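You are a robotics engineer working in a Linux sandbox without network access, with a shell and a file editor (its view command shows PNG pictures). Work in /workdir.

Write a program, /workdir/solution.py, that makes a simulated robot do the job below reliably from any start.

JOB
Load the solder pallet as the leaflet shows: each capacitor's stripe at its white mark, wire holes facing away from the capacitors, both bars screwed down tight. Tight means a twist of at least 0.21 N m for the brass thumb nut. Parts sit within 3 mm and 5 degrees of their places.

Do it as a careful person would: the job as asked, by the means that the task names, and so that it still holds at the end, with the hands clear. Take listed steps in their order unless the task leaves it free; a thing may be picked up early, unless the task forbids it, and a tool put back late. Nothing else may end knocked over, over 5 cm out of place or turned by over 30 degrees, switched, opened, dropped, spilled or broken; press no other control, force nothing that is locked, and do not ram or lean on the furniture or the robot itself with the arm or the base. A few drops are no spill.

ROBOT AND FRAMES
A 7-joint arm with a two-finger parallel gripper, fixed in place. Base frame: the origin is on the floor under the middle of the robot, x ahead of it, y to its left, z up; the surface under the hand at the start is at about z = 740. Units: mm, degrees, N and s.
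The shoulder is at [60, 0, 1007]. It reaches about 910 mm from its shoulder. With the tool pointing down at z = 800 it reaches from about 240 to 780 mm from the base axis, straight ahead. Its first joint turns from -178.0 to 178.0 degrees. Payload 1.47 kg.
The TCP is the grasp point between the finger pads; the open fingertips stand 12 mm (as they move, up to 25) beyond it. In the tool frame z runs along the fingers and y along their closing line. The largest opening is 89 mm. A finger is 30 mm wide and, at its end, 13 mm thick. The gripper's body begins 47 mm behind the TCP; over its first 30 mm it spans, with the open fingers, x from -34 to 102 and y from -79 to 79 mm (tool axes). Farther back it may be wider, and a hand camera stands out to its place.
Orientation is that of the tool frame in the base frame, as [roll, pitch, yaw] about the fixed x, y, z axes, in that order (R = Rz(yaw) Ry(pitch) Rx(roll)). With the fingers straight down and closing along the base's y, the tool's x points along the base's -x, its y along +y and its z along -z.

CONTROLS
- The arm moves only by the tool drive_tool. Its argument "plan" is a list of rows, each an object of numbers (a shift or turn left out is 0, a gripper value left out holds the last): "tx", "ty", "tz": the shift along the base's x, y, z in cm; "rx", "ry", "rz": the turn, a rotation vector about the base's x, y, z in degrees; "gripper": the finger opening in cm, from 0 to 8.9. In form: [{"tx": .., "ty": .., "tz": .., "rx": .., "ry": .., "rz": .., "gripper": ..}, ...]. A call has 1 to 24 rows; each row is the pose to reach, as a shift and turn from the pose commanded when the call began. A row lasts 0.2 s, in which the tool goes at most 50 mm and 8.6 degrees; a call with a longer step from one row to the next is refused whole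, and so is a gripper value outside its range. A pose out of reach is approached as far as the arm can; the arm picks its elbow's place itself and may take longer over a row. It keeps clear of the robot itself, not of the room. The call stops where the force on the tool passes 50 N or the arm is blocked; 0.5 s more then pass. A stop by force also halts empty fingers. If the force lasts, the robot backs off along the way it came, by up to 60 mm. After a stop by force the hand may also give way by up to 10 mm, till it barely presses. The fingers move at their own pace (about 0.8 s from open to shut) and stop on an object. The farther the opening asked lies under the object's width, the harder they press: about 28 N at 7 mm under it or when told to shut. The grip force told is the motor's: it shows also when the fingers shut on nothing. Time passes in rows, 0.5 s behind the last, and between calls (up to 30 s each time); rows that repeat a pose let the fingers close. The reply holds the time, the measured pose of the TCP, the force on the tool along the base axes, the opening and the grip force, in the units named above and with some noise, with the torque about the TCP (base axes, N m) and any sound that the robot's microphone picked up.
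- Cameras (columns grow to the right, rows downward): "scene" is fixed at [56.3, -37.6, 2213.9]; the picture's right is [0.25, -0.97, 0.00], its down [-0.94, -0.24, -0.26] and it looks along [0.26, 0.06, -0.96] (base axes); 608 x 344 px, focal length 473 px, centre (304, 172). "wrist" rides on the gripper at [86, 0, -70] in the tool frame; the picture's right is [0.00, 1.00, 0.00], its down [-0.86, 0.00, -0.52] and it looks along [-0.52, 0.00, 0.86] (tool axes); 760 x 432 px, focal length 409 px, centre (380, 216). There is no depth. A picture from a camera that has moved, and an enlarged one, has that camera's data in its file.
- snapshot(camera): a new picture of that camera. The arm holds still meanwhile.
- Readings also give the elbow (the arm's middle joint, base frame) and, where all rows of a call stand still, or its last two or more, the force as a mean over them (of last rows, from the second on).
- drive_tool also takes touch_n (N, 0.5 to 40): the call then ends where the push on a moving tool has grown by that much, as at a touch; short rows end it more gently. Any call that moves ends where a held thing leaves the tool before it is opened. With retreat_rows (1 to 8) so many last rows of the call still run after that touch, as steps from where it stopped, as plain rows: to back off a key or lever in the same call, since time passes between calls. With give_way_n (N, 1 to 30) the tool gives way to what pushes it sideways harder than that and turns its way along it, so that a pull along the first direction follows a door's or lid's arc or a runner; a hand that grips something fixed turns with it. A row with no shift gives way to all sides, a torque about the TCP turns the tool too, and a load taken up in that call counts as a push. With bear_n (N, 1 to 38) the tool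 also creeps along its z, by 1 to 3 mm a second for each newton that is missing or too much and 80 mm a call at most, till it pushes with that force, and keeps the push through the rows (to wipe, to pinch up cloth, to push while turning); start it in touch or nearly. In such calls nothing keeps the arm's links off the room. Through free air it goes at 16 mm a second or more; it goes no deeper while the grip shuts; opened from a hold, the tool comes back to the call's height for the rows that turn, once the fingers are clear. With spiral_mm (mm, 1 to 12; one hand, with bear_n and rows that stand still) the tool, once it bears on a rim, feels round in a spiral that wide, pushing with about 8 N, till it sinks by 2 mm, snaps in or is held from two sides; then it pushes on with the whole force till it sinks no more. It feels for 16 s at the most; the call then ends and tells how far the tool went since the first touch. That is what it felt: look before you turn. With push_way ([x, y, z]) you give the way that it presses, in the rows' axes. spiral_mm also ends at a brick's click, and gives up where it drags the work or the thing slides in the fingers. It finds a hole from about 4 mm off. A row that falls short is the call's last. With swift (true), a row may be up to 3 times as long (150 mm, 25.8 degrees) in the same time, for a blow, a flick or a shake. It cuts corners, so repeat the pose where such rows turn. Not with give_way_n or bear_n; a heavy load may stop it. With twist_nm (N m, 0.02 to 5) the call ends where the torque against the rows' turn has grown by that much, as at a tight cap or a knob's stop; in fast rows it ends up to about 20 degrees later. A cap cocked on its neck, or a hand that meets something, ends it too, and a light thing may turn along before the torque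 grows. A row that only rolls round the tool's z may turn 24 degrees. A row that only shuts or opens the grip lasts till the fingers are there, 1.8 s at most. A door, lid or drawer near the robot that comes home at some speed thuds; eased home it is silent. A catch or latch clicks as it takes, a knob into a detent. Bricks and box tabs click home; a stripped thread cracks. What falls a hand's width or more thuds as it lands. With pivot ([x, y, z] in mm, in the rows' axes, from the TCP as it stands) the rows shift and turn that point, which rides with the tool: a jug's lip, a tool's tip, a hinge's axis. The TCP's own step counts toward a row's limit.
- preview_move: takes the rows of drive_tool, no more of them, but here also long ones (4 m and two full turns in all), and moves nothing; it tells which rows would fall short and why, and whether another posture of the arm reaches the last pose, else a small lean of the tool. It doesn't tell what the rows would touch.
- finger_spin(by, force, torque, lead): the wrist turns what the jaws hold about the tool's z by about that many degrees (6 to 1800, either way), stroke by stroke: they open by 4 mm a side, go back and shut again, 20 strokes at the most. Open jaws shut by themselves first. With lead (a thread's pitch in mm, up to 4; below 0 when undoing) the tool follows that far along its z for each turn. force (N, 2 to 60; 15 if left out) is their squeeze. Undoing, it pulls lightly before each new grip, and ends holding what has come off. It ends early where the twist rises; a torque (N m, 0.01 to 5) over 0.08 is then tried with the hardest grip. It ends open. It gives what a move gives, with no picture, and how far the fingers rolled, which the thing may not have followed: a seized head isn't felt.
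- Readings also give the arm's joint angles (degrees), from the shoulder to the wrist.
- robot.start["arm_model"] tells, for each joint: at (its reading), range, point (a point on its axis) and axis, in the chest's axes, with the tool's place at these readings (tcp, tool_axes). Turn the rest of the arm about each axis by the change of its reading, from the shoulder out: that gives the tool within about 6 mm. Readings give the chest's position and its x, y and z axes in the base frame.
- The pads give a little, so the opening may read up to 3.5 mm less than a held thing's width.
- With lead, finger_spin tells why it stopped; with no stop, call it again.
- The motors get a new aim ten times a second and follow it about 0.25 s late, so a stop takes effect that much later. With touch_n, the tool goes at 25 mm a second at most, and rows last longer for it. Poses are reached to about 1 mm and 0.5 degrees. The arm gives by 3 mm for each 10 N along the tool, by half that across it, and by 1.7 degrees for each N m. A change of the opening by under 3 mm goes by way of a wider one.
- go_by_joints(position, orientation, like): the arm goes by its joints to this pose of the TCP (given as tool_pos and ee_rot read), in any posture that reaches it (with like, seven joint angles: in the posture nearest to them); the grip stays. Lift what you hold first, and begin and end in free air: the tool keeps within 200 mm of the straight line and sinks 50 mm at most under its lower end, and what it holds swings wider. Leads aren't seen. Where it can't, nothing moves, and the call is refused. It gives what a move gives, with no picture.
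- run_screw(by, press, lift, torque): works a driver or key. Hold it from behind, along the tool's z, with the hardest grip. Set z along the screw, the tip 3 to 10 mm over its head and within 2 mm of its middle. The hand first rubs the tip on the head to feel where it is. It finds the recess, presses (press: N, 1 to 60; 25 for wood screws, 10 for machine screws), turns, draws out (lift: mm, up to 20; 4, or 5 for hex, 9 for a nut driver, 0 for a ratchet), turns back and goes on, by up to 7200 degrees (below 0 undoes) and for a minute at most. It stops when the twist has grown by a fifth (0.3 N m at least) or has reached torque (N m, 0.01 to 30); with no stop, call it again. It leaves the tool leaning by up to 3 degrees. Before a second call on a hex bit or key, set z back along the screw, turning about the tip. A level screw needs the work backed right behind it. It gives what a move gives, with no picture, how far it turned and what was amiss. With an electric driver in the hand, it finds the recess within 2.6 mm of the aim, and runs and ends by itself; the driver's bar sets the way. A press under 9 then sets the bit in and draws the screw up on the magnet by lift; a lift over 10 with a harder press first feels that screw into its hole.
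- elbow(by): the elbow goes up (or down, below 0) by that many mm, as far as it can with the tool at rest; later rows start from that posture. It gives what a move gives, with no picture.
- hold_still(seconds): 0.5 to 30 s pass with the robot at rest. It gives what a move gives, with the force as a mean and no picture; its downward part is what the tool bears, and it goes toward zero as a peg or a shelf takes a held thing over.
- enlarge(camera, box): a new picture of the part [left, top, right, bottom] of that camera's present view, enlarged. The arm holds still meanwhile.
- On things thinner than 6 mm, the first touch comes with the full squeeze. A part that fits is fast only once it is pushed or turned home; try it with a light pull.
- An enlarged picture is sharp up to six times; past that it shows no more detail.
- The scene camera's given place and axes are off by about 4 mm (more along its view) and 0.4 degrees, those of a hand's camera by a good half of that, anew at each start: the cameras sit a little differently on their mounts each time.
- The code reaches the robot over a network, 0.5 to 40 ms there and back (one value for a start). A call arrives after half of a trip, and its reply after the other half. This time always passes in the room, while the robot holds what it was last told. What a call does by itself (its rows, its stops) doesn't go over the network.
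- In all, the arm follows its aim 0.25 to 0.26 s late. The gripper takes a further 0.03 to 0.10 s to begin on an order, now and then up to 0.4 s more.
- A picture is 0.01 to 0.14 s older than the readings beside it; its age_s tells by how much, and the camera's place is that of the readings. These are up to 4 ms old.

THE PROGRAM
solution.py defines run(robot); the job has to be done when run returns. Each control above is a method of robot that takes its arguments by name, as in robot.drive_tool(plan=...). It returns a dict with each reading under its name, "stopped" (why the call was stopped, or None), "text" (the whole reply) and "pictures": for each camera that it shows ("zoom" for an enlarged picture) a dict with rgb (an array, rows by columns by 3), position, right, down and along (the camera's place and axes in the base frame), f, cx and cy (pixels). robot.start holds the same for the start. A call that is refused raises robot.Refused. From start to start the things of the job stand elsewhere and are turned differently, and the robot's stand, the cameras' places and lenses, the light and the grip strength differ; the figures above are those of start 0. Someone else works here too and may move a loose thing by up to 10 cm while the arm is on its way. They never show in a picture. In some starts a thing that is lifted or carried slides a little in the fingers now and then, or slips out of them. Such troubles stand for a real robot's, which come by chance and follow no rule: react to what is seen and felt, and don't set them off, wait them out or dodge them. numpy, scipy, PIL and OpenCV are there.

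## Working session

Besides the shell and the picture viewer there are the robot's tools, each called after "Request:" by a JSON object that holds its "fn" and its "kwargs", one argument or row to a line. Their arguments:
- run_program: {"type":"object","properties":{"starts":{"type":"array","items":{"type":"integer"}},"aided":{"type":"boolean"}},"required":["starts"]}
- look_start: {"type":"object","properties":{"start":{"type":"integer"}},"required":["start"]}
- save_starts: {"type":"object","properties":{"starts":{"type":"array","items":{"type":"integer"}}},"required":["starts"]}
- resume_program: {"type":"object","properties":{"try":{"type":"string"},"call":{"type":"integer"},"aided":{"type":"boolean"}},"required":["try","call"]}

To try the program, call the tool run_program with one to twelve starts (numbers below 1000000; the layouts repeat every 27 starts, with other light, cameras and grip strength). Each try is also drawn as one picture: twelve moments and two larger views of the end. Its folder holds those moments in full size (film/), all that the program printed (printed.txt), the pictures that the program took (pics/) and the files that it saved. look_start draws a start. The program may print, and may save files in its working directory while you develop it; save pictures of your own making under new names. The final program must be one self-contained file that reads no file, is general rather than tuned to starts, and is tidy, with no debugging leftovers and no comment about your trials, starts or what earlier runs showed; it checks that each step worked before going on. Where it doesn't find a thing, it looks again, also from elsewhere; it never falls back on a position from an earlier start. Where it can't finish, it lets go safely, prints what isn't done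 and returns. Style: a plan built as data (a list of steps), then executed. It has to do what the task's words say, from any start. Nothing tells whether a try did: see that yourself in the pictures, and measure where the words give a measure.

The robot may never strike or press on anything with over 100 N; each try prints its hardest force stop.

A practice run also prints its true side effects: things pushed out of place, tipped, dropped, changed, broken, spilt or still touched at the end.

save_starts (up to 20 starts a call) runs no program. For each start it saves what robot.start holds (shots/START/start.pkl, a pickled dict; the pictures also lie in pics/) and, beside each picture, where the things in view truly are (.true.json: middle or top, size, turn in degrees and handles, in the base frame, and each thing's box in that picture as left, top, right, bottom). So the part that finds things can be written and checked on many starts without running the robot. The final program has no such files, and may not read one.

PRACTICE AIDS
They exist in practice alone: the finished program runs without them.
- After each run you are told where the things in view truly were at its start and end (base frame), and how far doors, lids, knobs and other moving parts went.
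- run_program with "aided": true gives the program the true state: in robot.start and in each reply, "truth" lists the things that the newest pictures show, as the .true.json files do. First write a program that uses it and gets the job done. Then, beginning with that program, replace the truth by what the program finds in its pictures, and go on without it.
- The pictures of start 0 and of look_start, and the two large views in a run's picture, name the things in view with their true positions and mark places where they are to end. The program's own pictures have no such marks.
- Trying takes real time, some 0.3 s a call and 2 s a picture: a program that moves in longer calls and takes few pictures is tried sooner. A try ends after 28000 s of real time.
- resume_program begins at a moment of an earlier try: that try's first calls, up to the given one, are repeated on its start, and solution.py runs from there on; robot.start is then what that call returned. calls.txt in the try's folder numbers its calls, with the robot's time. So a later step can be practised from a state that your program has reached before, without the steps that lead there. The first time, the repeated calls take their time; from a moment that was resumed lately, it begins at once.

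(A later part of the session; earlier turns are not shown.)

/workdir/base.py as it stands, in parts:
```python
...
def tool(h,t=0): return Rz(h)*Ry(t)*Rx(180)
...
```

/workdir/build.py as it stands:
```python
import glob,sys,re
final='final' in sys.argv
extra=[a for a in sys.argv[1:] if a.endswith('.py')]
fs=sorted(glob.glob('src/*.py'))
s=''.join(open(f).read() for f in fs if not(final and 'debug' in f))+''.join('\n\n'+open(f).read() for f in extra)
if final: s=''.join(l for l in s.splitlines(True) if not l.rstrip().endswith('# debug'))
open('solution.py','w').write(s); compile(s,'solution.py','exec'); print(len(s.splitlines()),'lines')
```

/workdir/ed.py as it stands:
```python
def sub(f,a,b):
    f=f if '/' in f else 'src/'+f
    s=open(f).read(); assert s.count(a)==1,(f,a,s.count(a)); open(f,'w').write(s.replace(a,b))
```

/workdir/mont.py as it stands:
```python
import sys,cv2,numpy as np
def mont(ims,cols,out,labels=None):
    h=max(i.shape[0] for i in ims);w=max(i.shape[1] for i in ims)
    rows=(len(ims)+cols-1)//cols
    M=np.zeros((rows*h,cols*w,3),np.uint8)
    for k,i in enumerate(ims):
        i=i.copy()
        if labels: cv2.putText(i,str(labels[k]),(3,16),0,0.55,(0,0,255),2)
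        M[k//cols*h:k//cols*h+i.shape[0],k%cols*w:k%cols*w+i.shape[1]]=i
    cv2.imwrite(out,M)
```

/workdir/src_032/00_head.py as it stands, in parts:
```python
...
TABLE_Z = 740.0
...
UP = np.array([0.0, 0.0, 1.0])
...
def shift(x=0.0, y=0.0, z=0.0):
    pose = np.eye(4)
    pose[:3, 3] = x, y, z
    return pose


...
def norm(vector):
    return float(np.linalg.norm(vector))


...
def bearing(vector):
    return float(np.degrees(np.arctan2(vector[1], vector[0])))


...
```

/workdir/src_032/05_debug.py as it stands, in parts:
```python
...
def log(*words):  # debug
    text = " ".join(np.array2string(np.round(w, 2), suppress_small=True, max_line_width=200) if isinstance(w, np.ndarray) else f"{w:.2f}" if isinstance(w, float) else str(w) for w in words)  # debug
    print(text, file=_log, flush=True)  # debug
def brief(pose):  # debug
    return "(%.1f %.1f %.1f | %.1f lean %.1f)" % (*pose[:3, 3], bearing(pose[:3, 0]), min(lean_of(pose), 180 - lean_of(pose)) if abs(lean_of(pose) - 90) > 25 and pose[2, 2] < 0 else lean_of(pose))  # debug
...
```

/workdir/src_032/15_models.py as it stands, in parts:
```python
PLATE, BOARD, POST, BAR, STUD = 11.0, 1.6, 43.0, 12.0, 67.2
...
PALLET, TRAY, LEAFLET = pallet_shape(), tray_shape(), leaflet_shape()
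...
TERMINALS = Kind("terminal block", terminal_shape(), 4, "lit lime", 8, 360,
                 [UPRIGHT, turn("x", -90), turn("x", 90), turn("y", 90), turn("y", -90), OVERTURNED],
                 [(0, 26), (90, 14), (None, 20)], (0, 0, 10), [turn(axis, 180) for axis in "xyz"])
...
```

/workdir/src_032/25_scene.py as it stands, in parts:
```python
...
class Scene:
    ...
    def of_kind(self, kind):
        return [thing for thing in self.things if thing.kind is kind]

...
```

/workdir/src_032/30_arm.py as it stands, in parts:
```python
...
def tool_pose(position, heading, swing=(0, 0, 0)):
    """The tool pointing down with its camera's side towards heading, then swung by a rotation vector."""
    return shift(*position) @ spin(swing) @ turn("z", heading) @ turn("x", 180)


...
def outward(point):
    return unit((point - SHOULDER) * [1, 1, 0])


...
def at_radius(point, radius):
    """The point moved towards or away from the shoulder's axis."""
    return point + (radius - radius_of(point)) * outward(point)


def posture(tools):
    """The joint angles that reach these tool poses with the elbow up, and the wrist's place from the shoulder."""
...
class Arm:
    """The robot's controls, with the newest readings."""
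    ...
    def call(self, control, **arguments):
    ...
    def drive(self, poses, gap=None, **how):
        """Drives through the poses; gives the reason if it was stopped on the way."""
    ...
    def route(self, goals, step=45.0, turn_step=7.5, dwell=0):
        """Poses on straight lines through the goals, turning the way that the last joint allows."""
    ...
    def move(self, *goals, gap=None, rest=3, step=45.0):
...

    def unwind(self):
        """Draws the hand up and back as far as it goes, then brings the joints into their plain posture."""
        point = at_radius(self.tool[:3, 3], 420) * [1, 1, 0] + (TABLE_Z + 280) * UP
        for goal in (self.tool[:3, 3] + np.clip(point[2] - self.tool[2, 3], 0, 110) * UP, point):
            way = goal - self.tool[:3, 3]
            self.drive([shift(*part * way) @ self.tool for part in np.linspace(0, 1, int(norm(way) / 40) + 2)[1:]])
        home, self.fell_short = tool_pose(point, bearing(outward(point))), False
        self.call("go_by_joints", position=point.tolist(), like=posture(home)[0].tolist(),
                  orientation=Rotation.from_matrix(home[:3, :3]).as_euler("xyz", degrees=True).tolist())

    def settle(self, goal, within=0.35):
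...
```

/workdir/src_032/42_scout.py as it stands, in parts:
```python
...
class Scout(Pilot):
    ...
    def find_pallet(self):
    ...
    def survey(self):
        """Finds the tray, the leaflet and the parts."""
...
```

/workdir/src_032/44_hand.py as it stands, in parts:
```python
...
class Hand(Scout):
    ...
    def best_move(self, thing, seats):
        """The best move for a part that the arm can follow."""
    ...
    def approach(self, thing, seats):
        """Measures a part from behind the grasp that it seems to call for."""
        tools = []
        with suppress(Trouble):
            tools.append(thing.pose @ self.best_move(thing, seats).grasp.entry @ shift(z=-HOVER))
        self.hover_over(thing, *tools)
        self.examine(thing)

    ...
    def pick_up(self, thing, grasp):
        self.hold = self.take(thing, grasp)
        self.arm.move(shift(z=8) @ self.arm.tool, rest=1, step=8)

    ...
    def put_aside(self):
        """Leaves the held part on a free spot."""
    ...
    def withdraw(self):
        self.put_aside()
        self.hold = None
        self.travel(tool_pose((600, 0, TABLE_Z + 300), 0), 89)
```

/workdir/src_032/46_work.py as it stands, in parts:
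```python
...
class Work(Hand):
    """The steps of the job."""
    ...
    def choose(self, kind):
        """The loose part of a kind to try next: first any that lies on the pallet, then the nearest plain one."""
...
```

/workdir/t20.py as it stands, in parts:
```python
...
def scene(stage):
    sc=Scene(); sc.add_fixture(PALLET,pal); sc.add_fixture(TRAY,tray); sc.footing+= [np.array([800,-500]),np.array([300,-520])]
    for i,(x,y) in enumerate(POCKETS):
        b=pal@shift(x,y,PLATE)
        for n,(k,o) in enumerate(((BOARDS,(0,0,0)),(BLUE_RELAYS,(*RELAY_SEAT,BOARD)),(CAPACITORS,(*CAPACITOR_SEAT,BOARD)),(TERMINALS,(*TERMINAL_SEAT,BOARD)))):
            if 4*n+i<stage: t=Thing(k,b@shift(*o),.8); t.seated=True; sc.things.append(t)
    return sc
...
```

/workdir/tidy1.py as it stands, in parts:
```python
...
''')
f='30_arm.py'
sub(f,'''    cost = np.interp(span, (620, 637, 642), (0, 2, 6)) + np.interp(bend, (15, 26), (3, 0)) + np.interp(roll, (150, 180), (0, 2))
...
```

```bash
cd /workdir && cut -c1-260 runs/034_start232/log.txt | sed 's/clock.*//' 
```

```text
tilted [ 0.22 -0.73 -0.64] [-15.33 -28.23  -0.   148.11 -61.38  47.51  97.67]
   #1 8.80 drive_tool 1  (403.1 -0.2 1116.4 | -0.3 lean 31.3) gap 88.80 F [-0.6, 0.0, -0.3] q [ -5 -52   4 145   5  56  -4]   
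   #2 10.30 drive_tool 4  (478.8 2.0 1017.4 | 0.2 lean 31.0) gap 88.80 F [-0.1, 0.6, -0.2] q [ -5 -32   5 150   6  31  -4]   
   #3 11.80 go_by_joints 0 {'position': [479.99992864280983, -0.244826539576106, 1020.0], 'like': [-0.03339887672599673, -11.146137423634215, -0.0, 120.05111524883829, -7.41712038678719e-15, 71.09502217477731, 6.162324695342079e-15], 'orientation': [180.0, 0.0
   #4 15.30 drive_tool 15  (419.0 -215.8 1021.0 | -73.1 lean 49.8) gap 88.80 F [0.1, 0.2, -0.1] q [-30 -30  12 149 -55  42  92]   
   #5 16.40 go_by_joints 0 {'position': [420.0, -217.0, 1020.0], 'like': [1.4750000000000014, -8.524999999999999, -19.525, 145.8, -56.175, 46.349999999999994, 94.30000000000001], 'orientation': [-179.99999999999997, -49.99999999999999, -73.00000000000001]} (42
   #6 17.50 go_by_joints 0 {'position': [420.0, -217.0, 1020.0], 'like': [32.650000000000006, 12.650000000000002, -51.349999999999994, 142.2, -57.45, 50.9, 96.2], 'orientation': [-179.99999999999997, -49.99999999999999, -73.00000000000001]} (420.2 -217.2 1019.
   #7 20.70 go_by_joints 0 {'position': [420.0, -217.0, 1020.0], 'like': [63.825, 33.825, -83.175, 138.6, -58.725, 55.45, 98.1], 'orientation': [-179.99999999999997, -49.99999999999999, -73.00000000000001]} (420.1 -217.0 1020.8 | -73.3 lean 50.0) gap 88.80 F [
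   #8 21.70 go_by_joints 0 {'position': [420.0, -217.0, 1020.0], 'like': [95.0, 55.0, -115.0, 135.0, -60.0, 60.0, 100.0], 'orientation': [-179.99999999999997, -49.99999999999999, -73.00000000000001]} (419.9 -217.2 1019.4 | -73.2 lean 49.9) gap 88.80 F [0.3, -0
AT [ 123.   37. -144.  152.  -35.   31.   79.] (419.9 -217.2 1019.4 | -73.2 lean 49.9)
   #9 22.40 drive_tool 1  (420.0 -217.2 1020.8 | -73.2 lean 49.9) gap 88.80 F [-0.3, -0.6, 1.1] q [ 123   37 -144  152  -35   31   78]   
   #10 23.10 drive_tool 1  (419.9 -217.1 1019.8 | -73.2 lean 49.9) gap 88.80 F [0.7, -0.9, 0.3] q [ 123   37 -144  152  -35   31   79]   
   #11 27.20 go_by_joints 0 {'position': [419.5904349681609, -217.01317720223548, 1020.0], 'like': [-31.111022092865284, -11.146137423634215, -0.0, 120.05111524883829, -7.66870693068982e-15, 71.09502217477733, 1.5902773407334396e-14], 'orientation': [180.0, 0.
UNWOUND [-30. -11.  -1. 120.  -0.  71.   0.]
   #12 30.20 drive_tool 12  (420.6 -217.0 1019.6 | -73.1 lean 50.3) gap 88.80 F [0.1, 0.5, -0.5] q [-50 -34  30 151 -43  34  85]   
   #13 31.60 go_by_joints 0 {'position': [420.0, -217.0, 1020.0], 'like': [-9.849999999999994, -12.700000000000003, -8.900000000000002, 146.77499999999998, -54.974999999999994, 35.349999999999994, 96.1], 'orientation': [-179.99999999999997, -49.99999999999999,
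   #14 32.60 go_by_joints 0 {'position': [420.0, -217.0, 1020.0], 'like': [30.10000000000001, 8.199999999999996, -47.60000000000001, 142.85, -66.65, 36.9, 107.4], 'orientation': [-179.99999999999997, -49.99999999999999, -73.00000000000001]} (419.8 -217.2 1019.
   #15 33.60 go_by_joints 0 {'position': [420.0, -217.0, 1020.0], 'like': [70.05000000000001, 29.099999999999994, -86.30000000000001, 138.925, -78.325, 38.45, 118.7], 'orientation': [-179.99999999999997, -49.99999999999999, -73.00000000000001]} (420.0 -216.7 1
   #16 36.90 go_by_joints 0 {'position': [420.0, -217.0, 1020.0], 'like': [110.00000000000001, 49.99999999999999, -125.00000000000001, 135.0, -90.0, 40.0, 130.0], 'orientation': [-179.99999999999997, -49.99999999999999, -73.00000000000001]} (419.7 -217.1 1020.
AT [ 130.   34. -150.  151.  -42.   34.   84.] (419.7 -217.1 1020.0 | -73.0 lean 50.2)
   #17 37.60 drive_tool 1  (419.7 -217.2 1019.8 | -72.9 lean 50.2) gap 88.80 F [-1.0, 1.6, 0.0] q [ 129   34 -150  151  -42   34   84]   
   #18 38.30 drive_tool 1  (419.7 -217.2 1019.7 | -72.9 lean 50.2) gap 88.80 F [-0.7, 0.2, -0.2] q [ 129   34 -150  151  -42   34   84]   
   #19 42.50 go_by_joints 0 {'position': [419.581280314976, -217.02834572249458, 1020.0], 'like': [-31.113439018263506, -11.146137423634215, -0.0, 120.05111524883829, -6.63820844686464e-15, 71.09502217477733, 1.2722218725867517e-14], 'orientation': [180.0, 0.0
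UNWOUND [-28. -11.  -3. 120.  -1.  71.   0.]
   #20 45.50 drive_tool 12  (420.2 -216.2 1020.1 | -73.4 lean 49.8) gap 88.80 F [1.0, 0.4, 0.2] q [-50 -34  30 151 -42  34  84]   
   #21 46.20 go_by_joints 0 {'position': [420.0, -217.0, 1020.0], 'like': [-12.5, -10.5, -6.325000000000003, 148.175, -16.200000000000003, 40.2, 57.625], 'orientation': [-179.99999999999997, -49.99999999999999, -73.00000000000001]} (420.4 -217.0 1020.3 | -73.3
   #22 47.20 go_by_joints 0 {'position': [420.0, -217.0, 1020.0], 'like': [25.0, 13.0, -42.550000000000004, 145.45, 9.199999999999996, 46.8, 31.75], 'orientation': [-179.99999999999997, -49.99999999999999, -73.00000000000001]} (420.0 -216.7 1020.7 | -72.8 lean
   #23 51.60 go_by_joints 0 {'position': [420.0, -217.0, 1020.0], 'like': [62.5, 36.5, -78.775, 142.725, 34.59999999999999, 53.4, 5.875], 'orientation': [-179.99999999999997, -49.99999999999999, -73.00000000000001]} (420.2 -216.6 1019.6 | -73.1 lean 49.9) gap 
   #24 52.90 go_by_joints 0 {'position': [420.0, -217.0, 1020.0], 'like': [100.0, 60.0, -115.0, 140.0, 59.99999999999999, 60.0, -20.0], 'orientation': [-179.99999999999997, -49.99999999999999, -73.00000000000001]} (420.0 -216.9 1019.5 | -73.2 lean 50.1) gap 88
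AT [  86.   81. -112.  149.   58.   44.   12.] (420.0 -216.9 1019.5 | -73.2 lean 50.1)
   #25 53.60 drive_tool 1  (419.7 -216.8 1020.5 | -73.3 lean 50.1) gap 88.80 F [0.3, 0.8, 0.6] q [  86   81 -112  149   58   44   12]   
   #26 54.30 drive_tool 1  (419.7 -216.8 1020.5 | -73.3 lean 50.1) gap 88.80 F [-0.9, 0.3, -0.1] q [  86   81 -112  149   58   44   12]   
   #27 59.00 go_by_joints 0 {'position': [419.7496389627745, -216.74915747507163, 1020.0], 'like': [-31.068963500709415, -11.146137423634201, -0.0, 120.05111524883826, -7.66870693068982e-15, 71.09502217477733, 6.3611093629337586e-15], 'orientation': [180.0, 0.
UNWOUND [-29. -11.  -2. 120.  -0.  71.   0.]
   #28 61.90 drive_tool 12  (420.3 -216.8 1020.0 | -72.8 lean 50.1) gap 88.80 F [0.2, 0.3, 0.2] q [-50 -34  30 151 -42  34  84]   
   #29 63.40 go_by_joints 0 {'position': [420.0, -217.0, 1020.0], 'like': [-5.375, -15.424999999999997, -14.700000000000003, 146.85000000000002, -54.075, 40.275000000000006, 87.775], 'orientation': [-179.99999999999997, -49.99999999999999, -73.00000000000001]}
   #30 64.60 go_by_joints 0 {'position': [420.0, -217.0, 1020.0], 'like': [39.75, 3.0500000000000043, -59.800000000000004, 142.9, -66.05, 46.85, 91.85], 'orientation': [-179.99999999999997, -49.99999999999999, -73.00000000000001]} (420.2 -216.8 1020.5 | -72.9 
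   #31 67.80 go_by_joints 0 {'position': [420.0, -217.0, 1020.0], 'like': [84.875, 21.525000000000006, -104.9, 138.95, -78.025, 53.425, 95.925], 'orientation': [-179.99999999999997, -49.99999999999999, -73.00000000000001]} (420.3 -216.6 1020.2 | -72.7 lean 50.
   #32 68.70 go_by_joints 0 {'position': [420.0, -217.0, 1020.0], 'like': [130.0, 40.00000000000001, -150.0, 135.0, -90.0, 60.0, 100.0], 'orientation': [-179.99999999999997, -49.99999999999999, -73.00000000000001]} (420.2 -216.6 1020.0 | -72.6 lean 50.1) gap 8
AT [ 137.   32. -157.  150.  -48.   37.   88.] (420.2 -216.6 1020.0 | -72.6 lean 50.1)
   #33 69.40 drive_tool 1  (420.2 -216.6 1020.0 | -72.6 lean 50.1) gap 88.80 F [-1.2, -1.5, 0.1] q [ 137   32 -156  150  -48   37   88]   
   #34 70.10 drive_tool 1  (420.3 -216.5 1020.2 | -72.7 lean 50.2) gap 88.80 F [1.2, -0.2, -0.1] q [ 136   32 -155  150  -47   36   87]   
   #35 74.30 go_by_joints 0 {'position': [419.9352470582808, -216.4407954270506, 1020.0], 'like': [-31.019864670997666, -11.146137423634201, -0.0, 120.05111524883826, -8.699205414515e-15, 71.09502217477733, 9.541664044400635e-15], 'orientation': [180.0, 0.0, -
UNWOUND [-30. -11.  -2. 120.  -0.  71.   0.]
```

```bash
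cd /workdir && grep -h "go_by_joints" runs/0[12]*/log.txt runs/030*/log.txt | grep -o "gap [0-9.]*" | sort | uniq -c | sort -rn | head -12; grep -h -i "refused" runs/0*/log.txt | cut -c1-300 | sort | uniq -c | sort -rn | head; cat > x6.py <<'E'
def run(robot):
    arm = Arm(robot)
    def go(tool, like):
        arm.call("go_by_joints", position=tool[:3, 3].tolist(), like=list(map(float, like)),
                 orientation=Rotation.from_matrix(tool[:3, :3]).as_euler("xyz", degrees=True).tolist())
    point = np.array([420, -217, 1020.])
    tilted = tool_pose(point, -73, 50 * np.cross(np.array([np.cos(np.radians(-73)), np.sin(np.radians(-73)), 0]), UP))
    arm.unwind()
    likes = [[90, 60, -115, 150, 140, -40, -90], [90, 70, -115, 150, -120, -40, -165], [80, 70, -110, 150, 10, 20, 60], [100, 55, -125, 150, 0, 20, 60],
             [100, 55, -125, 150, 170, -20, -120], [-80, -60, 60, 150, 0, 20, 60], [-90, -70, 60, 150, 60, 40, 0], [-70, -50, 50, 150, 170, -20, -120], [110, 45, -135, 150, -10, 20, 50]]
    for like in likes:
        try:
            arm.move(tilted)
            for _ in range(3):
                j0 = np.array(arm.joints)
                for part in (.25, .5, .75, 1):
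                    try:
                        go(tilted, j0 + part * (np.array(like) - j0))
                    except Trouble as t:
                        log("to", part, t)
                if abs(np.array(arm.joints) - like).max() < 50: break
            log("AT", like, np.round(arm.joints), brief(arm.tool))
            robot.snapshot(camera="scene")
            try:
                arm.unwind(); log("UNWOUND", np.round(arm.joints)); continue
            except Trouble as t:
                log("REFUSED", t)
            j0, plain = np.array(arm.joints), posture(arm.tool)[0]
            here = arm.tool
            for part in (1/3, 2/3, 1):
                try:
                    go(here, j0 + part * (plain - j0)); log("STEP", part, np.round(arm.joints))
                except Trouble as t:
                    log("STEP REFUSED", part, t)
            arm.unwind(); log("UNWOUND2", np.round(arm.joints))
        except Trouble as t:
            log("TROUBLE", t)
E
python build.py x6.py
```

```text
     37 gap 88.60
     33 gap 88.90
     21 gap 88.70
     11 gap 88.80
      8 gap 89.00
      4 gap 88.40
      3 gap 34.10
      2 gap 26.30
      1 gap 89.10
      1 gap 88.50
      1 gap 60.50
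      1 gap 60.40
2206 lines
```

Request:
{"fn": "resume_program", "kwargs": {
  "try": "032_start232",
  "call": 3
}}

```text
start 232: the program ran to its end; ended at 162 s after 84 calls; force stops 0; side effects: none; picture: runs/035_start232/film.png
truly, at the start (base frame, mm): small circuit board middle [338.0, -393.0, 753.0], turned -93.0 degrees; small circuit board middle [324.0, -220.0, 753.0], turned -91.0 degrees; small circuit board middle [444.0, -404.0, 753.0], turned -90.0 degrees; small circuit board middle [432.0, -249.0, 753.0], turned -98.0 degrees; blue power relay middle [280.0, 452.0, 755.0], turned -23.0 degrees; blue power relay middle [653.0, 429.0, 755.0], turned 120.0 degrees; black power relay middle [401.0, 384.0, 767.0], turned -180.0 degrees; black power relay middle [671.0, 277.0, 755.0], turned -30.0 degrees; capacitor middle [527.0, 262.0, 767.0], turned -142.0 degrees; capacitor middle [492.0, 311.0, 767.0], turned -125.0 degrees; capacitor middle [460.0, 256.0, 767.0], turned -115.0 degrees; capacitor middle [358.0, 223.0, 767.0], turned -76.0 degrees; terminal block middle [497.0, 447.0, 750.0], turned 176.0 degrees; terminal block middle [581.0, -33.0, 750.0], turned 118.0 degrees; terminal block middle [268.0, 363.0, 750.0], turned -147.0 degrees; terminal block middle [289.0, 231.0, 750.0], turned 129.0 degrees
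truly, at the end (base frame, mm): small circuit board middle [338.0, -393.0, 753.0], turned -93.0 degrees; small circuit board middle [324.0, -220.0, 753.0], turned -91.0 degrees; small circuit board middle [444.0, -404.0, 753.0], turned -90.0 degrees; small circuit board middle [432.0, -249.0, 753.0], turned -98.0 degrees; blue power relay middle [280.0, 452.0, 755.0], turned -23.0 degrees; blue power relay middle [653.0, 429.0, 755.0], turned 120.0 degrees; black power relay middle [401.0, 384.0, 767.0], turned -180.0 degrees; black power relay middle [671.0, 277.0, 755.0], turned -30.0 degrees; capacitor middle [527.0, 262.0, 767.0], turned -142.0 degrees; capacitor middle [492.0, 311.0, 767.0], turned -125.0 degrees; capacitor middle [460.0, 256.0, 767.0], turned -115.0 degrees; capacitor middle [358.0, 223.0, 767.0], turned -76.0 degrees; terminal block middle [497.0, 447.0, 750.0], turned 176.0 degrees; terminal block middle [581.0, -33.0, 750.0], turned 118.0 degrees; terminal block middle [268.0, 363.0, 750.0], turned -147.0 degrees; terminal block middle [289.0, 231.0, 750.0], turned 129.0 degrees
```

```bash
cd /workdir && grep -v "^   #" runs/035_start232/log.txt | cut -c1-330; python - <<'E'
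import cv2,glob
from mont import mont
fs=sorted(glob.glob('runs/035_start232/pics/*scene.png'))
ref=cv2.resize(cv2.imread('runs/032_start232/film/11_1025s.png')[19:381],(608,344))
mont([i[100:344,120:480] for i in [ref]+[cv2.imread(f) for f in fs]],4,'view/a.png',['ref']+[f[-13:-10] for f in fs])
E
```

```text
AT [90, 60, -115, 150, 140, -40, -90] [ 85.  22. -98. 124. 145. -40. -92.] (419.7 -216.4 1020.6 | -73.0 lean 50.0)
UNWOUND [-28. -11.  -3. 120.  -1.  71.   0.]
AT [90, 70, -115, 150, -120, -40, -165] [  67.   62. -117.  125. -136.  -44. -170.] (419.6 -216.9 1020.1 | -73.2 lean 50.0)
UNWOUND [-29. -11.  -2. 120.  -0.  71.   0.]
AT [80, 70, -110, 150, 10, 20, 60] [ 102.   54. -121.  153.   14.   26.   43.] (419.4 -217.2 1020.4 | -72.7 lean 49.8)
UNWOUND [-26. -11.  -5. 120.  -1.  71.   1.]
AT [100, 55, -125, 150, 0, 20, 60] [ 104.   51. -124.  154.    4.   25.   50.] (420.2 -217.0 1019.7 | -72.9 lean 50.1)
UNWOUND [-26. -11.  -4. 120.  -1.  71.   1.]
AT [100, 55, -125, 150, 170, -20, -120] [  80.   32. -102.  122.  164.  -37. -111.] (419.9 -217.0 1020.7 | -72.8 lean 50.0)
UNWOUND [-32. -11.   1. 120.   0.  71.   0.]
AT [-80, -60, 60, 150, 0, 20, 60] [-74. -50.  54. 153.   1.  25.  52.] (420.1 -217.3 1020.3 | -72.9 lean 50.0)
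UNWOUND [-32. -11.   1. 120.   0.  71.  -0.]
AT [-90, -70, 60, 150, 60, 40, 0] [-92. -78.  68. 149.  54.  41.  14.] (420.3 -217.5 1020.0 | -72.8 lean 49.9)
UNWOUND [-31. -11.   0. 120.  -0.  71.   0.]
AT [-70, -50, 50, 150, 170, -20, -120] [ -99.  -29.   81.  122.  157.  -38. -104.] (420.2 -216.9 1019.5 | -73.2 lean 50.1)
UNWOUND [-32. -11.   1. 120.   0.  71.  -0.]
AT [110, 45, -135, 150, -10, 20, 50] [ 107.   48. -128.  153.   -5.   26.   56.] (420.1 -217.6 1020.3 | -72.8 lean 49.9)
UNWOUND [-26. -11.  -5. 120.  -1.  71.   0.]
```

View /workdir/view/a.png

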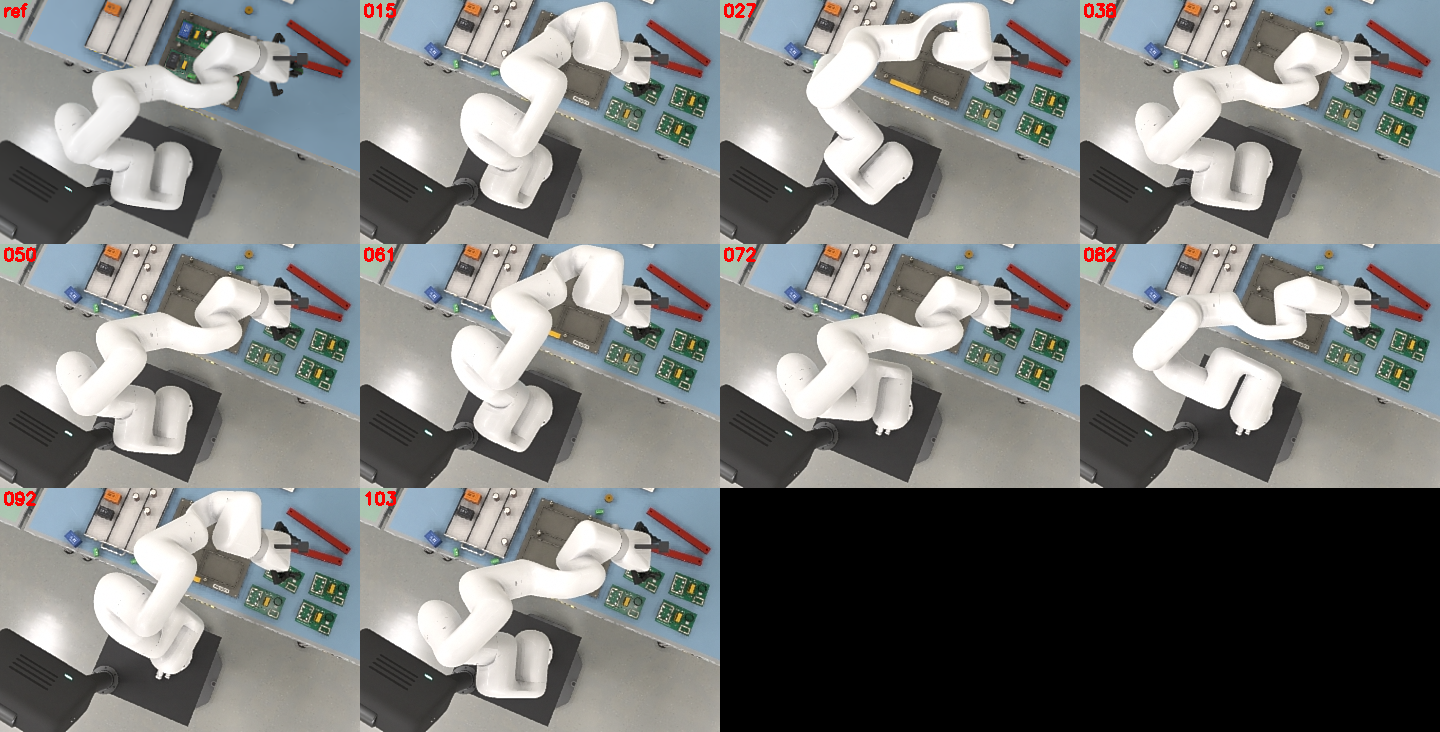

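```bash
cd /workdir && cat src/46_work.py src/50_plan.py
```

```text
# ---------------------------------------------------------------- putting parts in their places

NUT_WIDTH, THREAD_START, PITCH = 27.4, 6.6, 1.0
TIGHTENING_NM, PROOF_NM = 0.3, 0.25
PLAY_MM, PLAY_DEGREES = 2.2, 3.2  # how far off a part may be seen to sit
MOST_MOVES = 30  # for one place


class Place:
    """Where a part belongs: at an offset on the board in another place, or on the pallet; rim is its depth."""

    def __init__(self, name, kind, carrier, offset, rim):
        self.name, self.kind, self.carrier, self.offset, self.rim = name, kind, carrier, offset, rim
        self.thing = None


class Work(Hand):
    """The steps of the job."""

    def carrier_of(self, place):
        """The shape and pose of what the place is on."""
        return (BOARDS.shape, place.carrier.thing.pose) if place.carrier else (PALLET, self.scene.fixtures[PALLET])

    def seats_of(self, place):
        """The poses in which a part is right in its place."""
        seat = self.carrier_of(place)[1] @ shift(*place.offset)
        period = 30 if place.kind is NUTS else place.kind.period or 360
        return [seat @ turn("z", angle) for angle in range(0, 360, period)]

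    def nearest_seat(self, place, pose):
        return min(self.seats_of(place), key=lambda seat: norm(turn_between(seat, pose)))

    def sight_carrier(self, place):
        """Measures the board or pallet anew from here, so that the camera's errors cancel."""
        def fitted():
            shape, pose = self.carrier_of(place)
            bodies = self.scene.bodies(self.arm.tool[:3, 3], place.carrier and place.carrier.thing)
            return fit_nearby(shape, pose, picture, [body for body in bodies if body[0] is not PALLET])

        picture = self.eye.look()
        edges, seen = fitted()
        log("  carrier", edges, (seen - self.carrier_of(place)[1])[:2, 3], turn_between(self.carrier_of(place)[1], seen)[2])  # debug
        if edges < CLEAR or norm(seen - self.carrier_of(place)[1]) > 3:
            self.scene.follow(PALLET, [picture])
            edges, seen = best_of([(edges, seen), fitted()])
            log("  CARRIER", edges, (seen - self.carrier_of(place)[1])[:2, 3], turn_between(self.carrier_of(place)[1], seen)[2])  # debug
        if place.carrier:
            board = place.carrier.thing
            board.pose = seen if edges >= FIRM else board.pose
            board.seated = edges >= FIRM and self.misfit(board, place.carrier) < 2.5
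            if not board.seated:
                raise Trouble(f"the board is not in {place.carrier.name}")
        elif edges >= FIRM:
            self.scene.shift_fixture(PALLET, seen)

    def press_home(self, place, seat, with_spiral):
        """Lowers the held part from above its seat, feeling for the bottom; gives how high it stays."""
        arm, over_rim = self.arm, shift(z=place.rim + 1.5) @ seat @ inverse(self.hold.pose)

        def height():
            return (arm.tool @ self.hold.pose)[2, 3] - seat[2, 3]

        arm.move(shift(z=10) @ over_rim, rest=1)
        if not arm.feel(over_rim[:3, 3] - arm.tool[:3, 3], 6, 4):
            arm.settle(over_rim)
            arm.feel(-(height() + 4) * UP, 5, 1.0)
        for force in (8, 12):
            if 0.7 < height() < place.rim - 0.8:
                arm.feel(-(height() + 5) * UP, force, 1.0)
        if with_spiral and abs(height() - place.rim) < 2:
            arm.drive([arm.tool] * 3, bear_n=9, spiral_mm=3)
        return height()

    def insert(self, place, seat):
        """Brings the held part into its place, and lets go of it there."""
        thing = self.hold.thing
        self.travel(shift(z=place.rim + 14) @ seat @ inverse(self.hold.pose))
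        for attempt in range(6):
            self.check_hold(seat)
            self.sight_carrier(place)
            seat = self.nearest_seat(place, seat)
            if lean_of(seat @ inverse(self.hold.pose)) < 168:
                raise Trouble(f"the {thing.kind.name} has turned in the fingers")
            height = self.press_home(place, seat, with_spiral=attempt >= 2)
            log("  insert", attempt, "height", height, (self.arm.tool @ self.hold.pose - seat)[:2, 3], turn_between(seat, self.arm.tool @ self.hold.pose))  # debug
            if height < (2.8 if place.kind is NUTS else 1.5) and self.holds():  # the thread holds a nut that has sunk
                self.let_go()
                thing.pose = seat
                return
            self.arm.move(shift(z=place.rim + 12 - height) @ self.arm.tool)
        raise Trouble(f"the {thing.kind.name} does not go into its place")

    def misfit(self, thing, place):
        """How far a part is from its place, as a share of what may pass."""
        seat = self.nearest_seat(place, thing.pose)
        miss, twist = thing.pose[:3, 3] - seat[:3, 3], turn_between(seat, thing.pose) * [1, 1, place.kind is not NUTS]
        log("  sits", place.name, miss, twist)  # debug
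        return max(norm(miss) / PLAY_MM, norm(twist) / PLAY_DEGREES)

    def sits_in(self, thing, place):
        """Whether the part under the hand is in its place; if it seems a little off, the place is measured anew."""
        misfit = self.misfit(thing, place)
        if 1 < misfit < 5:
            self.sight_carrier(place)
            misfit = self.misfit(thing, place)
        return misfit <= 1

    def choose(self, kind):
        """The loose part of a kind to try next: first any that lies on the pallet, then the nearest plain one."""
        pallet = self.scene.fixtures[PALLET]
        self.seek(kind, sum(thing.seated for thing in self.scene.of_kind(kind)) + 1, pallet[:3, 3])
        loose = [thing for thing in self.scene.of_kind(kind) if not thing.seated]
        return min(loose, default=None, key=lambda thing: (
            3 * thing.failures - thing.sure * (2 + 10 * is_over(PALLET, pallet, thing.middle))
            + (lean_of(thing.pose) > 3) + norm(thing.middle - pallet[:3, 3]) / 2000))

    def advance(self, thing, place):
        """Makes one move towards having a part in its place; tells whether it is seen to be there."""
        self.approach(thing, self.seats_of(place))
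        if self.sits_in(thing, place):
            return True
        seats = self.seats_of(place)
        move = self.best_move(thing, seats)
        self.pick_up(thing, move.grasp)
        if not any(move.goal is seat for seat in seats):
            self.set_down(move.goal)
            return False
        self.insert(place, move.goal)
        self.examine(thing)
        return self.sits_in(thing, place)

    def fill(self, place):
        """Sees to it that a part is right in its place, whatever comes between."""
        thing, upset = place.thing if place.thing in self.scene.things else None, None
        if thing:
            thing.seated = False
        for _ in range(MOST_MOVES):
            try:
                if upset is not None:
                    self.recover(upset)
                    thing = upset = None
                if place.carrier and not place.carrier.thing.seated:
                    self.fill(place.carrier)
                thing = thing or self.choose(place.kind)
                if thing is None:
                    break
                if self.advance(thing, place):
                    thing.seated, place.thing = True, thing
                    return
            except Trouble:
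                log("TROUBLE", __import__("sys").exc_info()[1])  # debug
                upset = thing.middle if thing else self.arm.tool[:3, 3]
                if thing:
                    thing.failures += 1
        raise Defeat(f"no {place.kind.name} could be put on {place.name}")

    def inspect(self, places):
        for place in places:
            self.fill(place)

    def spin_nut(self, angle, force):
        """Turns the nut between the fingers by so much, or till it turns hard; tells whether it came tight."""
        while angle > 20:
            reply = self.arm.call("finger_spin", by=min(angle, 1080), force=force, torque=TIGHTENING_NM, lead=PITCH)
            if reply["stopped"]:
                return "torque asked for" in reply["stopped"]
            angle -= max(reply.get("fingers rolled", 0), 180)
        return False

    def withstands_stroke(self, tool):
        """Turns the nut slowly from a tool pose, with the hardest grip; tells whether it withstood the proof twist."""
        arm = self.arm
        arm.move(tool)
        arm.set_gap(0)
        stopped = arm.drive([arm.tool @ turn("z", angle) for angle in range(2, 49, 2)], twist_nm=PROOF_NM)
        arm.set_gap(NUT_WIDTH + SPARE_OPENING)
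        return "torque" in (stopped or "")

    def turn_nut(self, thing, height):
        """Turns a nut down its stud by a height, or till it is tight; tells whether it came tight."""
        position = thing.pose[:3, 3] + (7 + fingertip(NUT_WIDTH)) * UP
        tool = tool_pose(position, bearing(outward(position)))
        self.take(thing, Grasp(inverse(thing.pose) @ tool, inverse(thing.pose) @ tool, NUT_WIDTH, 0))
        tight = self.spin_nut(360 * height / PITCH, 15)
        if not tight:  # weak fingers slip on a nut that is down before they feel the rise
            tight = sum(self.withstands_stroke(shift(z=-height) @ tool) for _ in range(4)) >= 2
            self.spin_nut(120, 60)
        self.arm.move(shift(z=HOVER) @ self.arm.tool, step=20)
        return tight

    def height_on_stud(self, place):
        """How far the nut under the hand stands above its bar."""
        thing, shape = place.thing, NUTS.shape
        picture = self.eye.look_closely(carry(thing.pose, shape.vertices), 14)
        others, lowest = self.scene.bodies(thing.middle, thing), shift(z=-THREAD_START) @ self.seats_of(place)[0]
        poses = [refine(shape, shift(z=z) @ lowest, [picture], (0.3, 0.3, 3, 0, 0, 0), reach=1.5, others=others)
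                 for z in range(0, 8, 2)]
        edges, pose = best_of((edge_agreement(shape, pose, [picture], others), pose) for pose in poses)
        log("  nut", edges, (pose - lowest)[:3, 3])  # debug
        if edges < FIRM:
            raise Trouble("the thumb nut is not to be seen on its stud")
        thing.pose = pose
        return pose[2, 3] - lowest[2, 3]

    def tighten(self, place):
        """Turns a thumb nut down till it is tight, and sees that it stands on its bar."""
        height = THREAD_START
        for _ in range(6):
            try:
                tight = self.turn_nut(place.thing, max(height, 0.8))
                self.sight_carrier(place)
                height = self.height_on_stud(place)
                if tight and height < 2:
                    return
            except Trouble:
                log("TROUBLE", __import__("sys").exc_info()[1])  # debug
                self.look_around(place.thing.middle)
        raise Defeat("the thumb nut does not come tight on its bar")


# ---------------------------------------------------------------- the plan

Step = namedtuple("Step", "words action arguments")


def make_plan():
    """The steps in the leaflet's order."""
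    names = ("far left", "far right", "near left", "near right")
    boards = [Place(f"the {name} pocket", BOARDS, None, (x, y, PLATE), 3.7) for name, (x, y) in zip(names, POCKETS)]
    fittings = (([BLUE_RELAYS, BLUE_RELAYS, BLACK_RELAYS, BLACK_RELAYS], RELAY_SEAT, 6.9),
                ([CAPACITORS] * 4, CAPACITOR_SEAT, 6.6),
                ([TERMINALS] * 4, TERMINAL_SEAT, 6.0))
    parts = [Place(f"the {name} board", kind, board, (*seat, BOARD), rim)
             for kinds, seat, rim in fittings for name, kind, board in zip(names, kinds, boards)]
    rows, nut_level = list(zip(("left", "right"), POST_ROWS)), POST + BAR + THREAD_START
    bars = [Place(f"the {side} posts", BARS, None, (x, 0, POST), STUD - POST) for side, x in rows]
    nuts = [Place(f"the {side} stud", NUTS, None, (x, 0, nut_level), STUD - nut_level) for side, x in rows]

    def filling(place):
        return Step(f"put a {place.kind.name} on {place.name}", Work.fill, (place,))

    def tightening(place):
        return Step(f"screw down the nut on {place.name}", Work.tighten, (place,))

    return [Step("find the pallet", Work.find_pallet, ()),
            Step("find the parts", Work.survey, ()),
            *map(filling, boards + parts),
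            Step("check the parts on the boards", Work.inspect, (parts,)),
            *map(filling, bars),
            *(step(nut) for nut in nuts for step in (filling, tightening)),
            Step("check the parts beside the bars", Work.inspect, (parts[4:],)),
            Step("take the hand away", Work.withdraw, ())]


def run(robot):
    work, steps = Work(robot), make_plan()
    try:
        while steps:
            log("STEP", steps[0].words, "cpu", _time.process_time())  # debug
            steps[0].action(work, *steps[0].arguments)
            steps.pop(0)
    except Exception as reason:
        import traceback; log("FAILED", traceback.format_exc())  # debug
        print(f"Stopped: {reason}.")
        print("Not done: " + "; ".join(step.words for step in steps) + ".")
        try:
            work.withdraw()
        except Trouble as trouble:
            print(f"The hand is not clear: {trouble}.")
```

```bash
cd /workdir && cat > x6.py <<'E'
def run(robot):
    work = Work(robot); arm = work.arm
    work.find_pallet(); work.survey()
    def go(tool, like):
        arm.call("go_by_joints", position=tool[:3, 3].tolist(), like=list(map(float, like)),
                 orientation=Rotation.from_matrix(tool[:3, :3]).as_euler("xyz", degrees=True).tolist())
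    thing = work.choose(TERMINALS)
    seats = [work.scene.fixtures[PALLET] @ shift(69, 56, PLATE)]
    work.approach(thing, seats)
    work.pick_up(thing, work.best_move(thing, seats).grasp)
    arm.move(shift(z=150) @ arm.tool)
    point = np.array([420, -217, 1020.])
    def tilt(a): return tool_pose(point, -73, a * np.cross(np.array([np.cos(np.radians(-73)), np.sin(np.radians(-73)), 0]), UP))
    arm.unwind()
    for a in (50, 20, 0):
        tilted = tilt(a)
        like = [100, 55, -122, 150, 8, 25, 48]
        try:
            arm.move(tilted)
            j0 = np.array(arm.joints)
            for part in (.25, .5, .75, 1):
                try:
                    go(tilted, j0 + part * (np.array(like) - j0))
                except Trouble as t:
                    log("to", part, t)
            log("AT", a, np.round(arm.joints), brief(arm.tool), arm.gap)
            try:
                arm.unwind(); log("UNWOUND", np.round(arm.joints)); continue
            except Trouble as t:
                log("REFUSED", t)
            j0, plain = np.array(arm.joints), posture(arm.tool)[0]
            here = arm.tool
            for part in (1/3, 2/3, 1):
                try:
                    go(here, j0 + part * (plain - j0)); log("STEP", part, np.round(arm.joints))
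                except Trouble as t:
                    log("STEP REFUSED", part, t)
            arm.unwind(); log("UNWOUND2", np.round(arm.joints))
        except Trouble as t:
            log("TROUBLE", t)
    work.withdraw()
E
python build.py x6.py
```

```text
2210 lines
```

Request:
{"fn": "resume_program", "kwargs": {
  "try": "032_start232",
  "call": 0
}}

```text
refused: call: 1 to 767 in that try
```

Request:
{"fn": "resume_program", "kwargs": {
  "try": "032_start232",
  "call": 3
}}

```text
start 232: the program crashed; ended at 8 s after 0 calls; force stops 0; side effects: none; picture: runs/036_start232/film.png
truly, at the start (base frame, mm): small circuit board middle [338.0, -393.0, 753.0], turned -93.0 degrees; small circuit board middle [324.0, -220.0, 753.0], turned -91.0 degrees; small circuit board middle [444.0, -404.0, 753.0], turned -90.0 degrees; small circuit board middle [432.0, -249.0, 753.0], turned -98.0 degrees; blue power relay middle [280.0, 452.0, 755.0], turned -23.0 degrees; blue power relay middle [653.0, 429.0, 755.0], turned 120.0 degrees; black power relay middle [401.0, 384.0, 767.0], turned -180.0 degrees; black power relay middle [671.0, 277.0, 755.0], turned -30.0 degrees; capacitor middle [527.0, 262.0, 767.0], turned -142.0 degrees; capacitor middle [492.0, 311.0, 767.0], turned -125.0 degrees; capacitor middle [460.0, 256.0, 767.0], turned -115.0 degrees; capacitor middle [358.0, 223.0, 767.0], turned -76.0 degrees; terminal block middle [497.0, 447.0, 750.0], turned 176.0 degrees; terminal block middle [581.0, -33.0, 750.0], turned 118.0 degrees; terminal block middle [268.0, 363.0, 750.0], turned -147.0 degrees; terminal block middle [289.0, 231.0, 750.0], turned 129.0 degrees
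truly, at the end (base frame, mm): small circuit board middle [338.0, -393.0, 753.0], turned -93.0 degrees; small circuit board middle [324.0, -220.0, 753.0], turned -91.0 degrees; small circuit board middle [444.0, -404.0, 753.0], turned -90.0 degrees; small circuit board middle [432.0, -249.0, 753.0], turned -98.0 degrees; blue power relay middle [280.0, 452.0, 755.0], turned -23.0 degrees; blue power relay middle [653.0, 429.0, 755.0], turned 120.0 degrees; black power relay middle [401.0, 384.0, 767.0], turned -180.0 degrees; black power relay middle [671.0, 277.0, 755.0], turned -30.0 degrees; capacitor middle [527.0, 262.0, 767.0], turned -142.0 degrees; capacitor middle [492.0, 311.0, 767.0], turned -125.0 degrees; capacitor middle [460.0, 256.0, 767.0], turned -115.0 degrees; capacitor middle [358.0, 223.0, 767.0], turned -76.0 degrees; terminal block middle [497.0, 447.0, 750.0], turned 176.0 degrees; terminal block middle [581.0, -33.0, 750.0], turned 118.0 degrees; terminal block middle [268.0, 363.0, 750.0], turned -147.0 degrees; terminal block middle [289.0, 231.0, 750.0], turned 129.0 degrees
Traceback (most recent call last):
  File "solution.py", line 2171, in run
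    work = Work(robot); arm = work.arm
  File "solution.py", line 1510, in __init__
    self.eye = Eye(self.arm)
               ~~~^^^^^^^^^^
  File "solution.py", line 1253, in __init__
    self.finder = Picture(arm.robot.start["pictures"]["wrist"], arm.tool, arm.gap)
                          ~~~~~~~~~~~~~~~~~~~~~~~~~~~^^^^^^^^^
KeyError: 'wrist'
```

```bash
cd /workdir && head -6 runs/032_start232/calls.txt
```

```text
1 0.9 s elbow
2 6.3 s drive_tool
3 8.1 s drive_tool
4 8.1 s snapshot
5 14.1 s drive_tool
6 14.1 s snapshot
```

Request:
{"fn": "resume_program", "kwargs": {
  "try": "032_start232",
  "call": 4
}}

```text
start 232: the program ran to its end; ended at 134 s after 69 calls; force stops 0; side effects: none; picture: runs/037_start232/film.png
truly, at the start (base frame, mm): small circuit board middle [338.0, -393.0, 753.0], turned -93.0 degrees; small circuit board middle [324.0, -220.0, 753.0], turned -91.0 degrees; small circuit board middle [444.0, -404.0, 753.0], turned -90.0 degrees; small circuit board middle [432.0, -249.0, 753.0], turned -98.0 degrees; blue power relay middle [280.0, 452.0, 755.0], turned -23.0 degrees; blue power relay middle [653.0, 429.0, 755.0], turned 120.0 degrees; black power relay middle [401.0, 384.0, 767.0], turned -180.0 degrees; black power relay middle [671.0, 277.0, 755.0], turned -30.0 degrees; capacitor middle [527.0, 262.0, 767.0], turned -142.0 degrees; capacitor middle [492.0, 311.0, 767.0], turned -125.0 degrees; capacitor middle [460.0, 256.0, 767.0], turned -115.0 degrees; capacitor middle [358.0, 223.0, 767.0], turned -76.0 degrees; terminal block middle [497.0, 447.0, 750.0], turned 176.0 degrees; terminal block middle [581.0, -33.0, 750.0], turned 118.0 degrees; terminal block middle [268.0, 363.0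, 750.0], turned -147.0 degrees; terminal block middle [289.0, 231.0, 750.0], turned 129.0 degrees
truly, at the end (base frame, mm): small circuit board middle [338.0, -393.0, 753.0], turned -93.0 degrees; small circuit board middle [324.0, -220.0, 753.0], turned -91.0 degrees; small circuit board middle [444.0, -404.0, 753.0], turned -90.0 degrees; small circuit board middle [432.0, -249.0, 753.0], turned -98.0 degrees; blue power relay middle [280.0, 452.0, 755.0], turned -23.0 degrees; blue power relay middle [653.0, 429.0, 755.0], turned 120.0 degrees; black power relay middle [401.0, 384.0, 767.0], turned -180.0 degrees; black power relay middle [671.0, 277.0, 755.0], turned -30.0 degrees; capacitor middle [527.0, 262.0, 767.0], turned -142.0 degrees; capacitor middle [492.0, 311.0, 767.0], turned -125.0 degrees; capacitor middle [460.0, 256.0, 767.0], turned -115.0 degrees; capacitor middle [358.0, 223.0, 767.0], turned -76.0 degrees; terminal block middle [497.0, 447.0, 750.0], turned 176.0 degrees; terminal block middle [632.0, 50.0, 750.0], turned -150.0 degrees; terminal block middle [268.0, 363.0, 750.0], turned -147.0 degrees; terminal block middle [289.0, 231.0, 750.0], turned 129.0 degrees
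```

```bash
cd /workdir && grep -E "^(AT|to|REFUSED|STEP|UNWOUND|TROUBLE)" runs/037_start232/log.txt | cut -c1-500
```

```text
to 0.75 go_by_joints was refused: it found no way there; nothing moved
to 1 go_by_joints was refused: it found no way there; nothing moved
AT 50 [ -6. -28.  -8. 148. -65.  51.  98.] (420.1 -216.9 1020.4 | -72.9 lean 49.9) 26.10
UNWOUND [-28. -11.  -3. 120.  -1.  71.   1.]
to 0.75 go_by_joints was refused: it found no way there; nothing moved
to 1 go_by_joints was refused: it found no way there; nothing moved
AT 20 [ -2. -23. -20. 133. -27.  58.  65.] (420.0 -217.2 1020.1 | -73.2 lean 19.9) 26.10
UNWOUND [-29. -11.  -2. 120.  -0.  71.   0.]
to 0.75 go_by_joints was refused: it found no way there; nothing moved
to 1 go_by_joints was refused: it found no way there; nothing moved
AT 0 [  7. -14. -34. 120.  -8.  72.  49.] (420.0 -216.7 1020.1 | -72.9 lean 0.1) 26.10
UNWOUND [-30. -11.  -1. 120.  -0.  71.   0.]
```

```bash
cd /workdir
python - <<'E'
from lib import *
for r in (420,460,470,480,490):
    p=np.array([60+r,0,1020.]); print(r,posture(tool_pose(p,0))[0].round(1))
from ed import sub
sub('30_arm.py','''    def unwind(self):
        """Draws the hand up and back as far as it goes, then brings the joints into their plain posture."""
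        point = at_radius(self.tool[:3, 3], 420) * [1, 1, 0] + (TABLE_Z + 280) * UP
        for goal in (self.tool[:3, 3] + np.clip(point[2] - self.tool[2, 3], 0, 110) * UP, point):
            way = goal - self.tool[:3, 3]
            self.drive([shift(*part * way) @ self.tool for part in np.linspace(0, 1, int(norm(way) / 40) + 2)[1:]])
        home, self.fell_short = tool_pose(point, bearing(outward(point))), False
        self.call("go_by_joints", position=point.tolist(), like=posture(home)[0].tolist(),
                  orientation=Rotation.from_matrix(home[:3, :3]).as_euler("xyz", degrees=True).tolist())
''','''    def swing_to(self, tool):
        """Goes by the joints to a tool pose, in the plain posture."""
        self.call("go_by_joints", position=tool[:3, 3].tolist(), like=posture(tool)[0].tolist(),
                  orientation=Rotation.from_matrix(tool[:3, :3]).as_euler("xyz", degrees=True).tolist())

    def unwind(self):
        """Draws the hand up and back as far as it goes, then brings the joints into their plain posture if it can."""
        point = at_radius(self.tool[:3, 3], 420) * [1, 1, 0] + (TABLE_Z + 280) * UP
        for goal in (self.tool[:3, 3] + np.clip(point[2] - self.tool[2, 3], 0, 110) * UP, point):
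            way = goal - self.tool[:3, 3]
            self.drive([shift(*part * way) @ self.tool for part in np.linspace(0, 1, int(norm(way) / 40) + 2)[1:]])
        heading, self.fell_short = bearing(outward(point)), False
        try:
            self.swing_to(tool_pose(point, heading))
        except Trouble:  # a held part may not swing wide; with the upper arm upright, the hand hardly stirs
            log("  UNWIND REFUSED")  # debug
            home = tool_pose(at_radius(point, 475), heading)
            self.drive(self.route([home], 30))
            with suppress(Trouble):
                self.call("elbow", by=300)
                self.swing_to(home)
''')
E
cat > x6.py <<'E'
def run(robot):
    work = Work(robot); arm = work.arm
    work.find_pallet(); work.survey()
    def go(tool, like):
        arm.call("go_by_joints", position=tool[:3, 3].tolist(), like=list(map(float, like)),
                 orientation=Rotation.from_matrix(tool[:3, :3]).as_euler("xyz", degrees=True).tolist())
    seats = [work.scene.fixtures[PALLET] @ shift(69, 56, PLATE)]
    def tilt(point, h, a): return tool_pose(point, h, a * np.cross(np.array([np.cos(np.radians(h)), np.sin(np.radians(h)), 0]), UP))
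    A, B = np.array([420, -217, 1020.]), np.array([400, 250, 1020.])
    cases = [(A, -73, 50, [100, 55, -122, 150, 8, 25, 48]), (A, -73, 0, [100, 50, -122, 130, 8, 60, 48]), (B, 60, 45, [-80, 50, 122, 140, -8, 30, -30]),
             (A, -73, 50, [85, 22, -98, 124, 145, -40, -92]), (B, 150, 0, [-89, 25, 121, 120, -22, 75, -79]), (A, -150, 0, [125, 38, -115, 118, 34, 82, 120])]
    real = arm.is_contorted
    for point, h, a, like in cases:
        try:
            thing = min(work.scene.of_kind(TERMINALS), key=lambda t: norm(t.middle - [550, 0, 750]))
            work.approach(thing, seats)
            grasp = work.best_move(thing, seats).grasp
            arm.unwind()
            tilted = tilt(point, h, a)
            arm.move(tilted)
            j0 = np.array(arm.joints)
            for part in (.25, .5, .75, 1):
                with suppress(Trouble):
                    go(tilted, j0 + part * (np.array(like) - j0))
            log("EMPTY", np.round(arm.joints))
            arm.is_contorted = lambda: False
            call = arm.call
            arm.call = lambda control, **k: None if control == "elbow" else call(control, **k)
            try:
                work.pick_up(thing, grasp)
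                arm.move(shift(z=150) @ arm.tool)
                arm.move(tilted)
            finally:
                arm.call, arm.is_contorted = call, real
            log("AT", np.round(arm.joints), brief(arm.tool), arm.gap)
            arm.unwind(); log("UNWOUND", np.round(arm.joints), brief(arm.tool), arm.gap)
        except Trouble as t:
            log("TROUBLE", t)
        work.put_aside()
    work.withdraw()
E
python build.py x6.py
```

```text
420 [  0.  -11.1  -0.  120.1  -0.   71.1   0. ]
460 [  0.   -3.5  -0.  112.1  -0.   71.4   0. ]
470 [  0.   -1.6  -0.  109.9  -0.   71.6   0. ]
480 [  0.    0.4   0.  107.7  -0.   71.9   0. ]
490 [  0.    2.3   0.  105.5  -0.   72.2   0. ]
2221 lines
```

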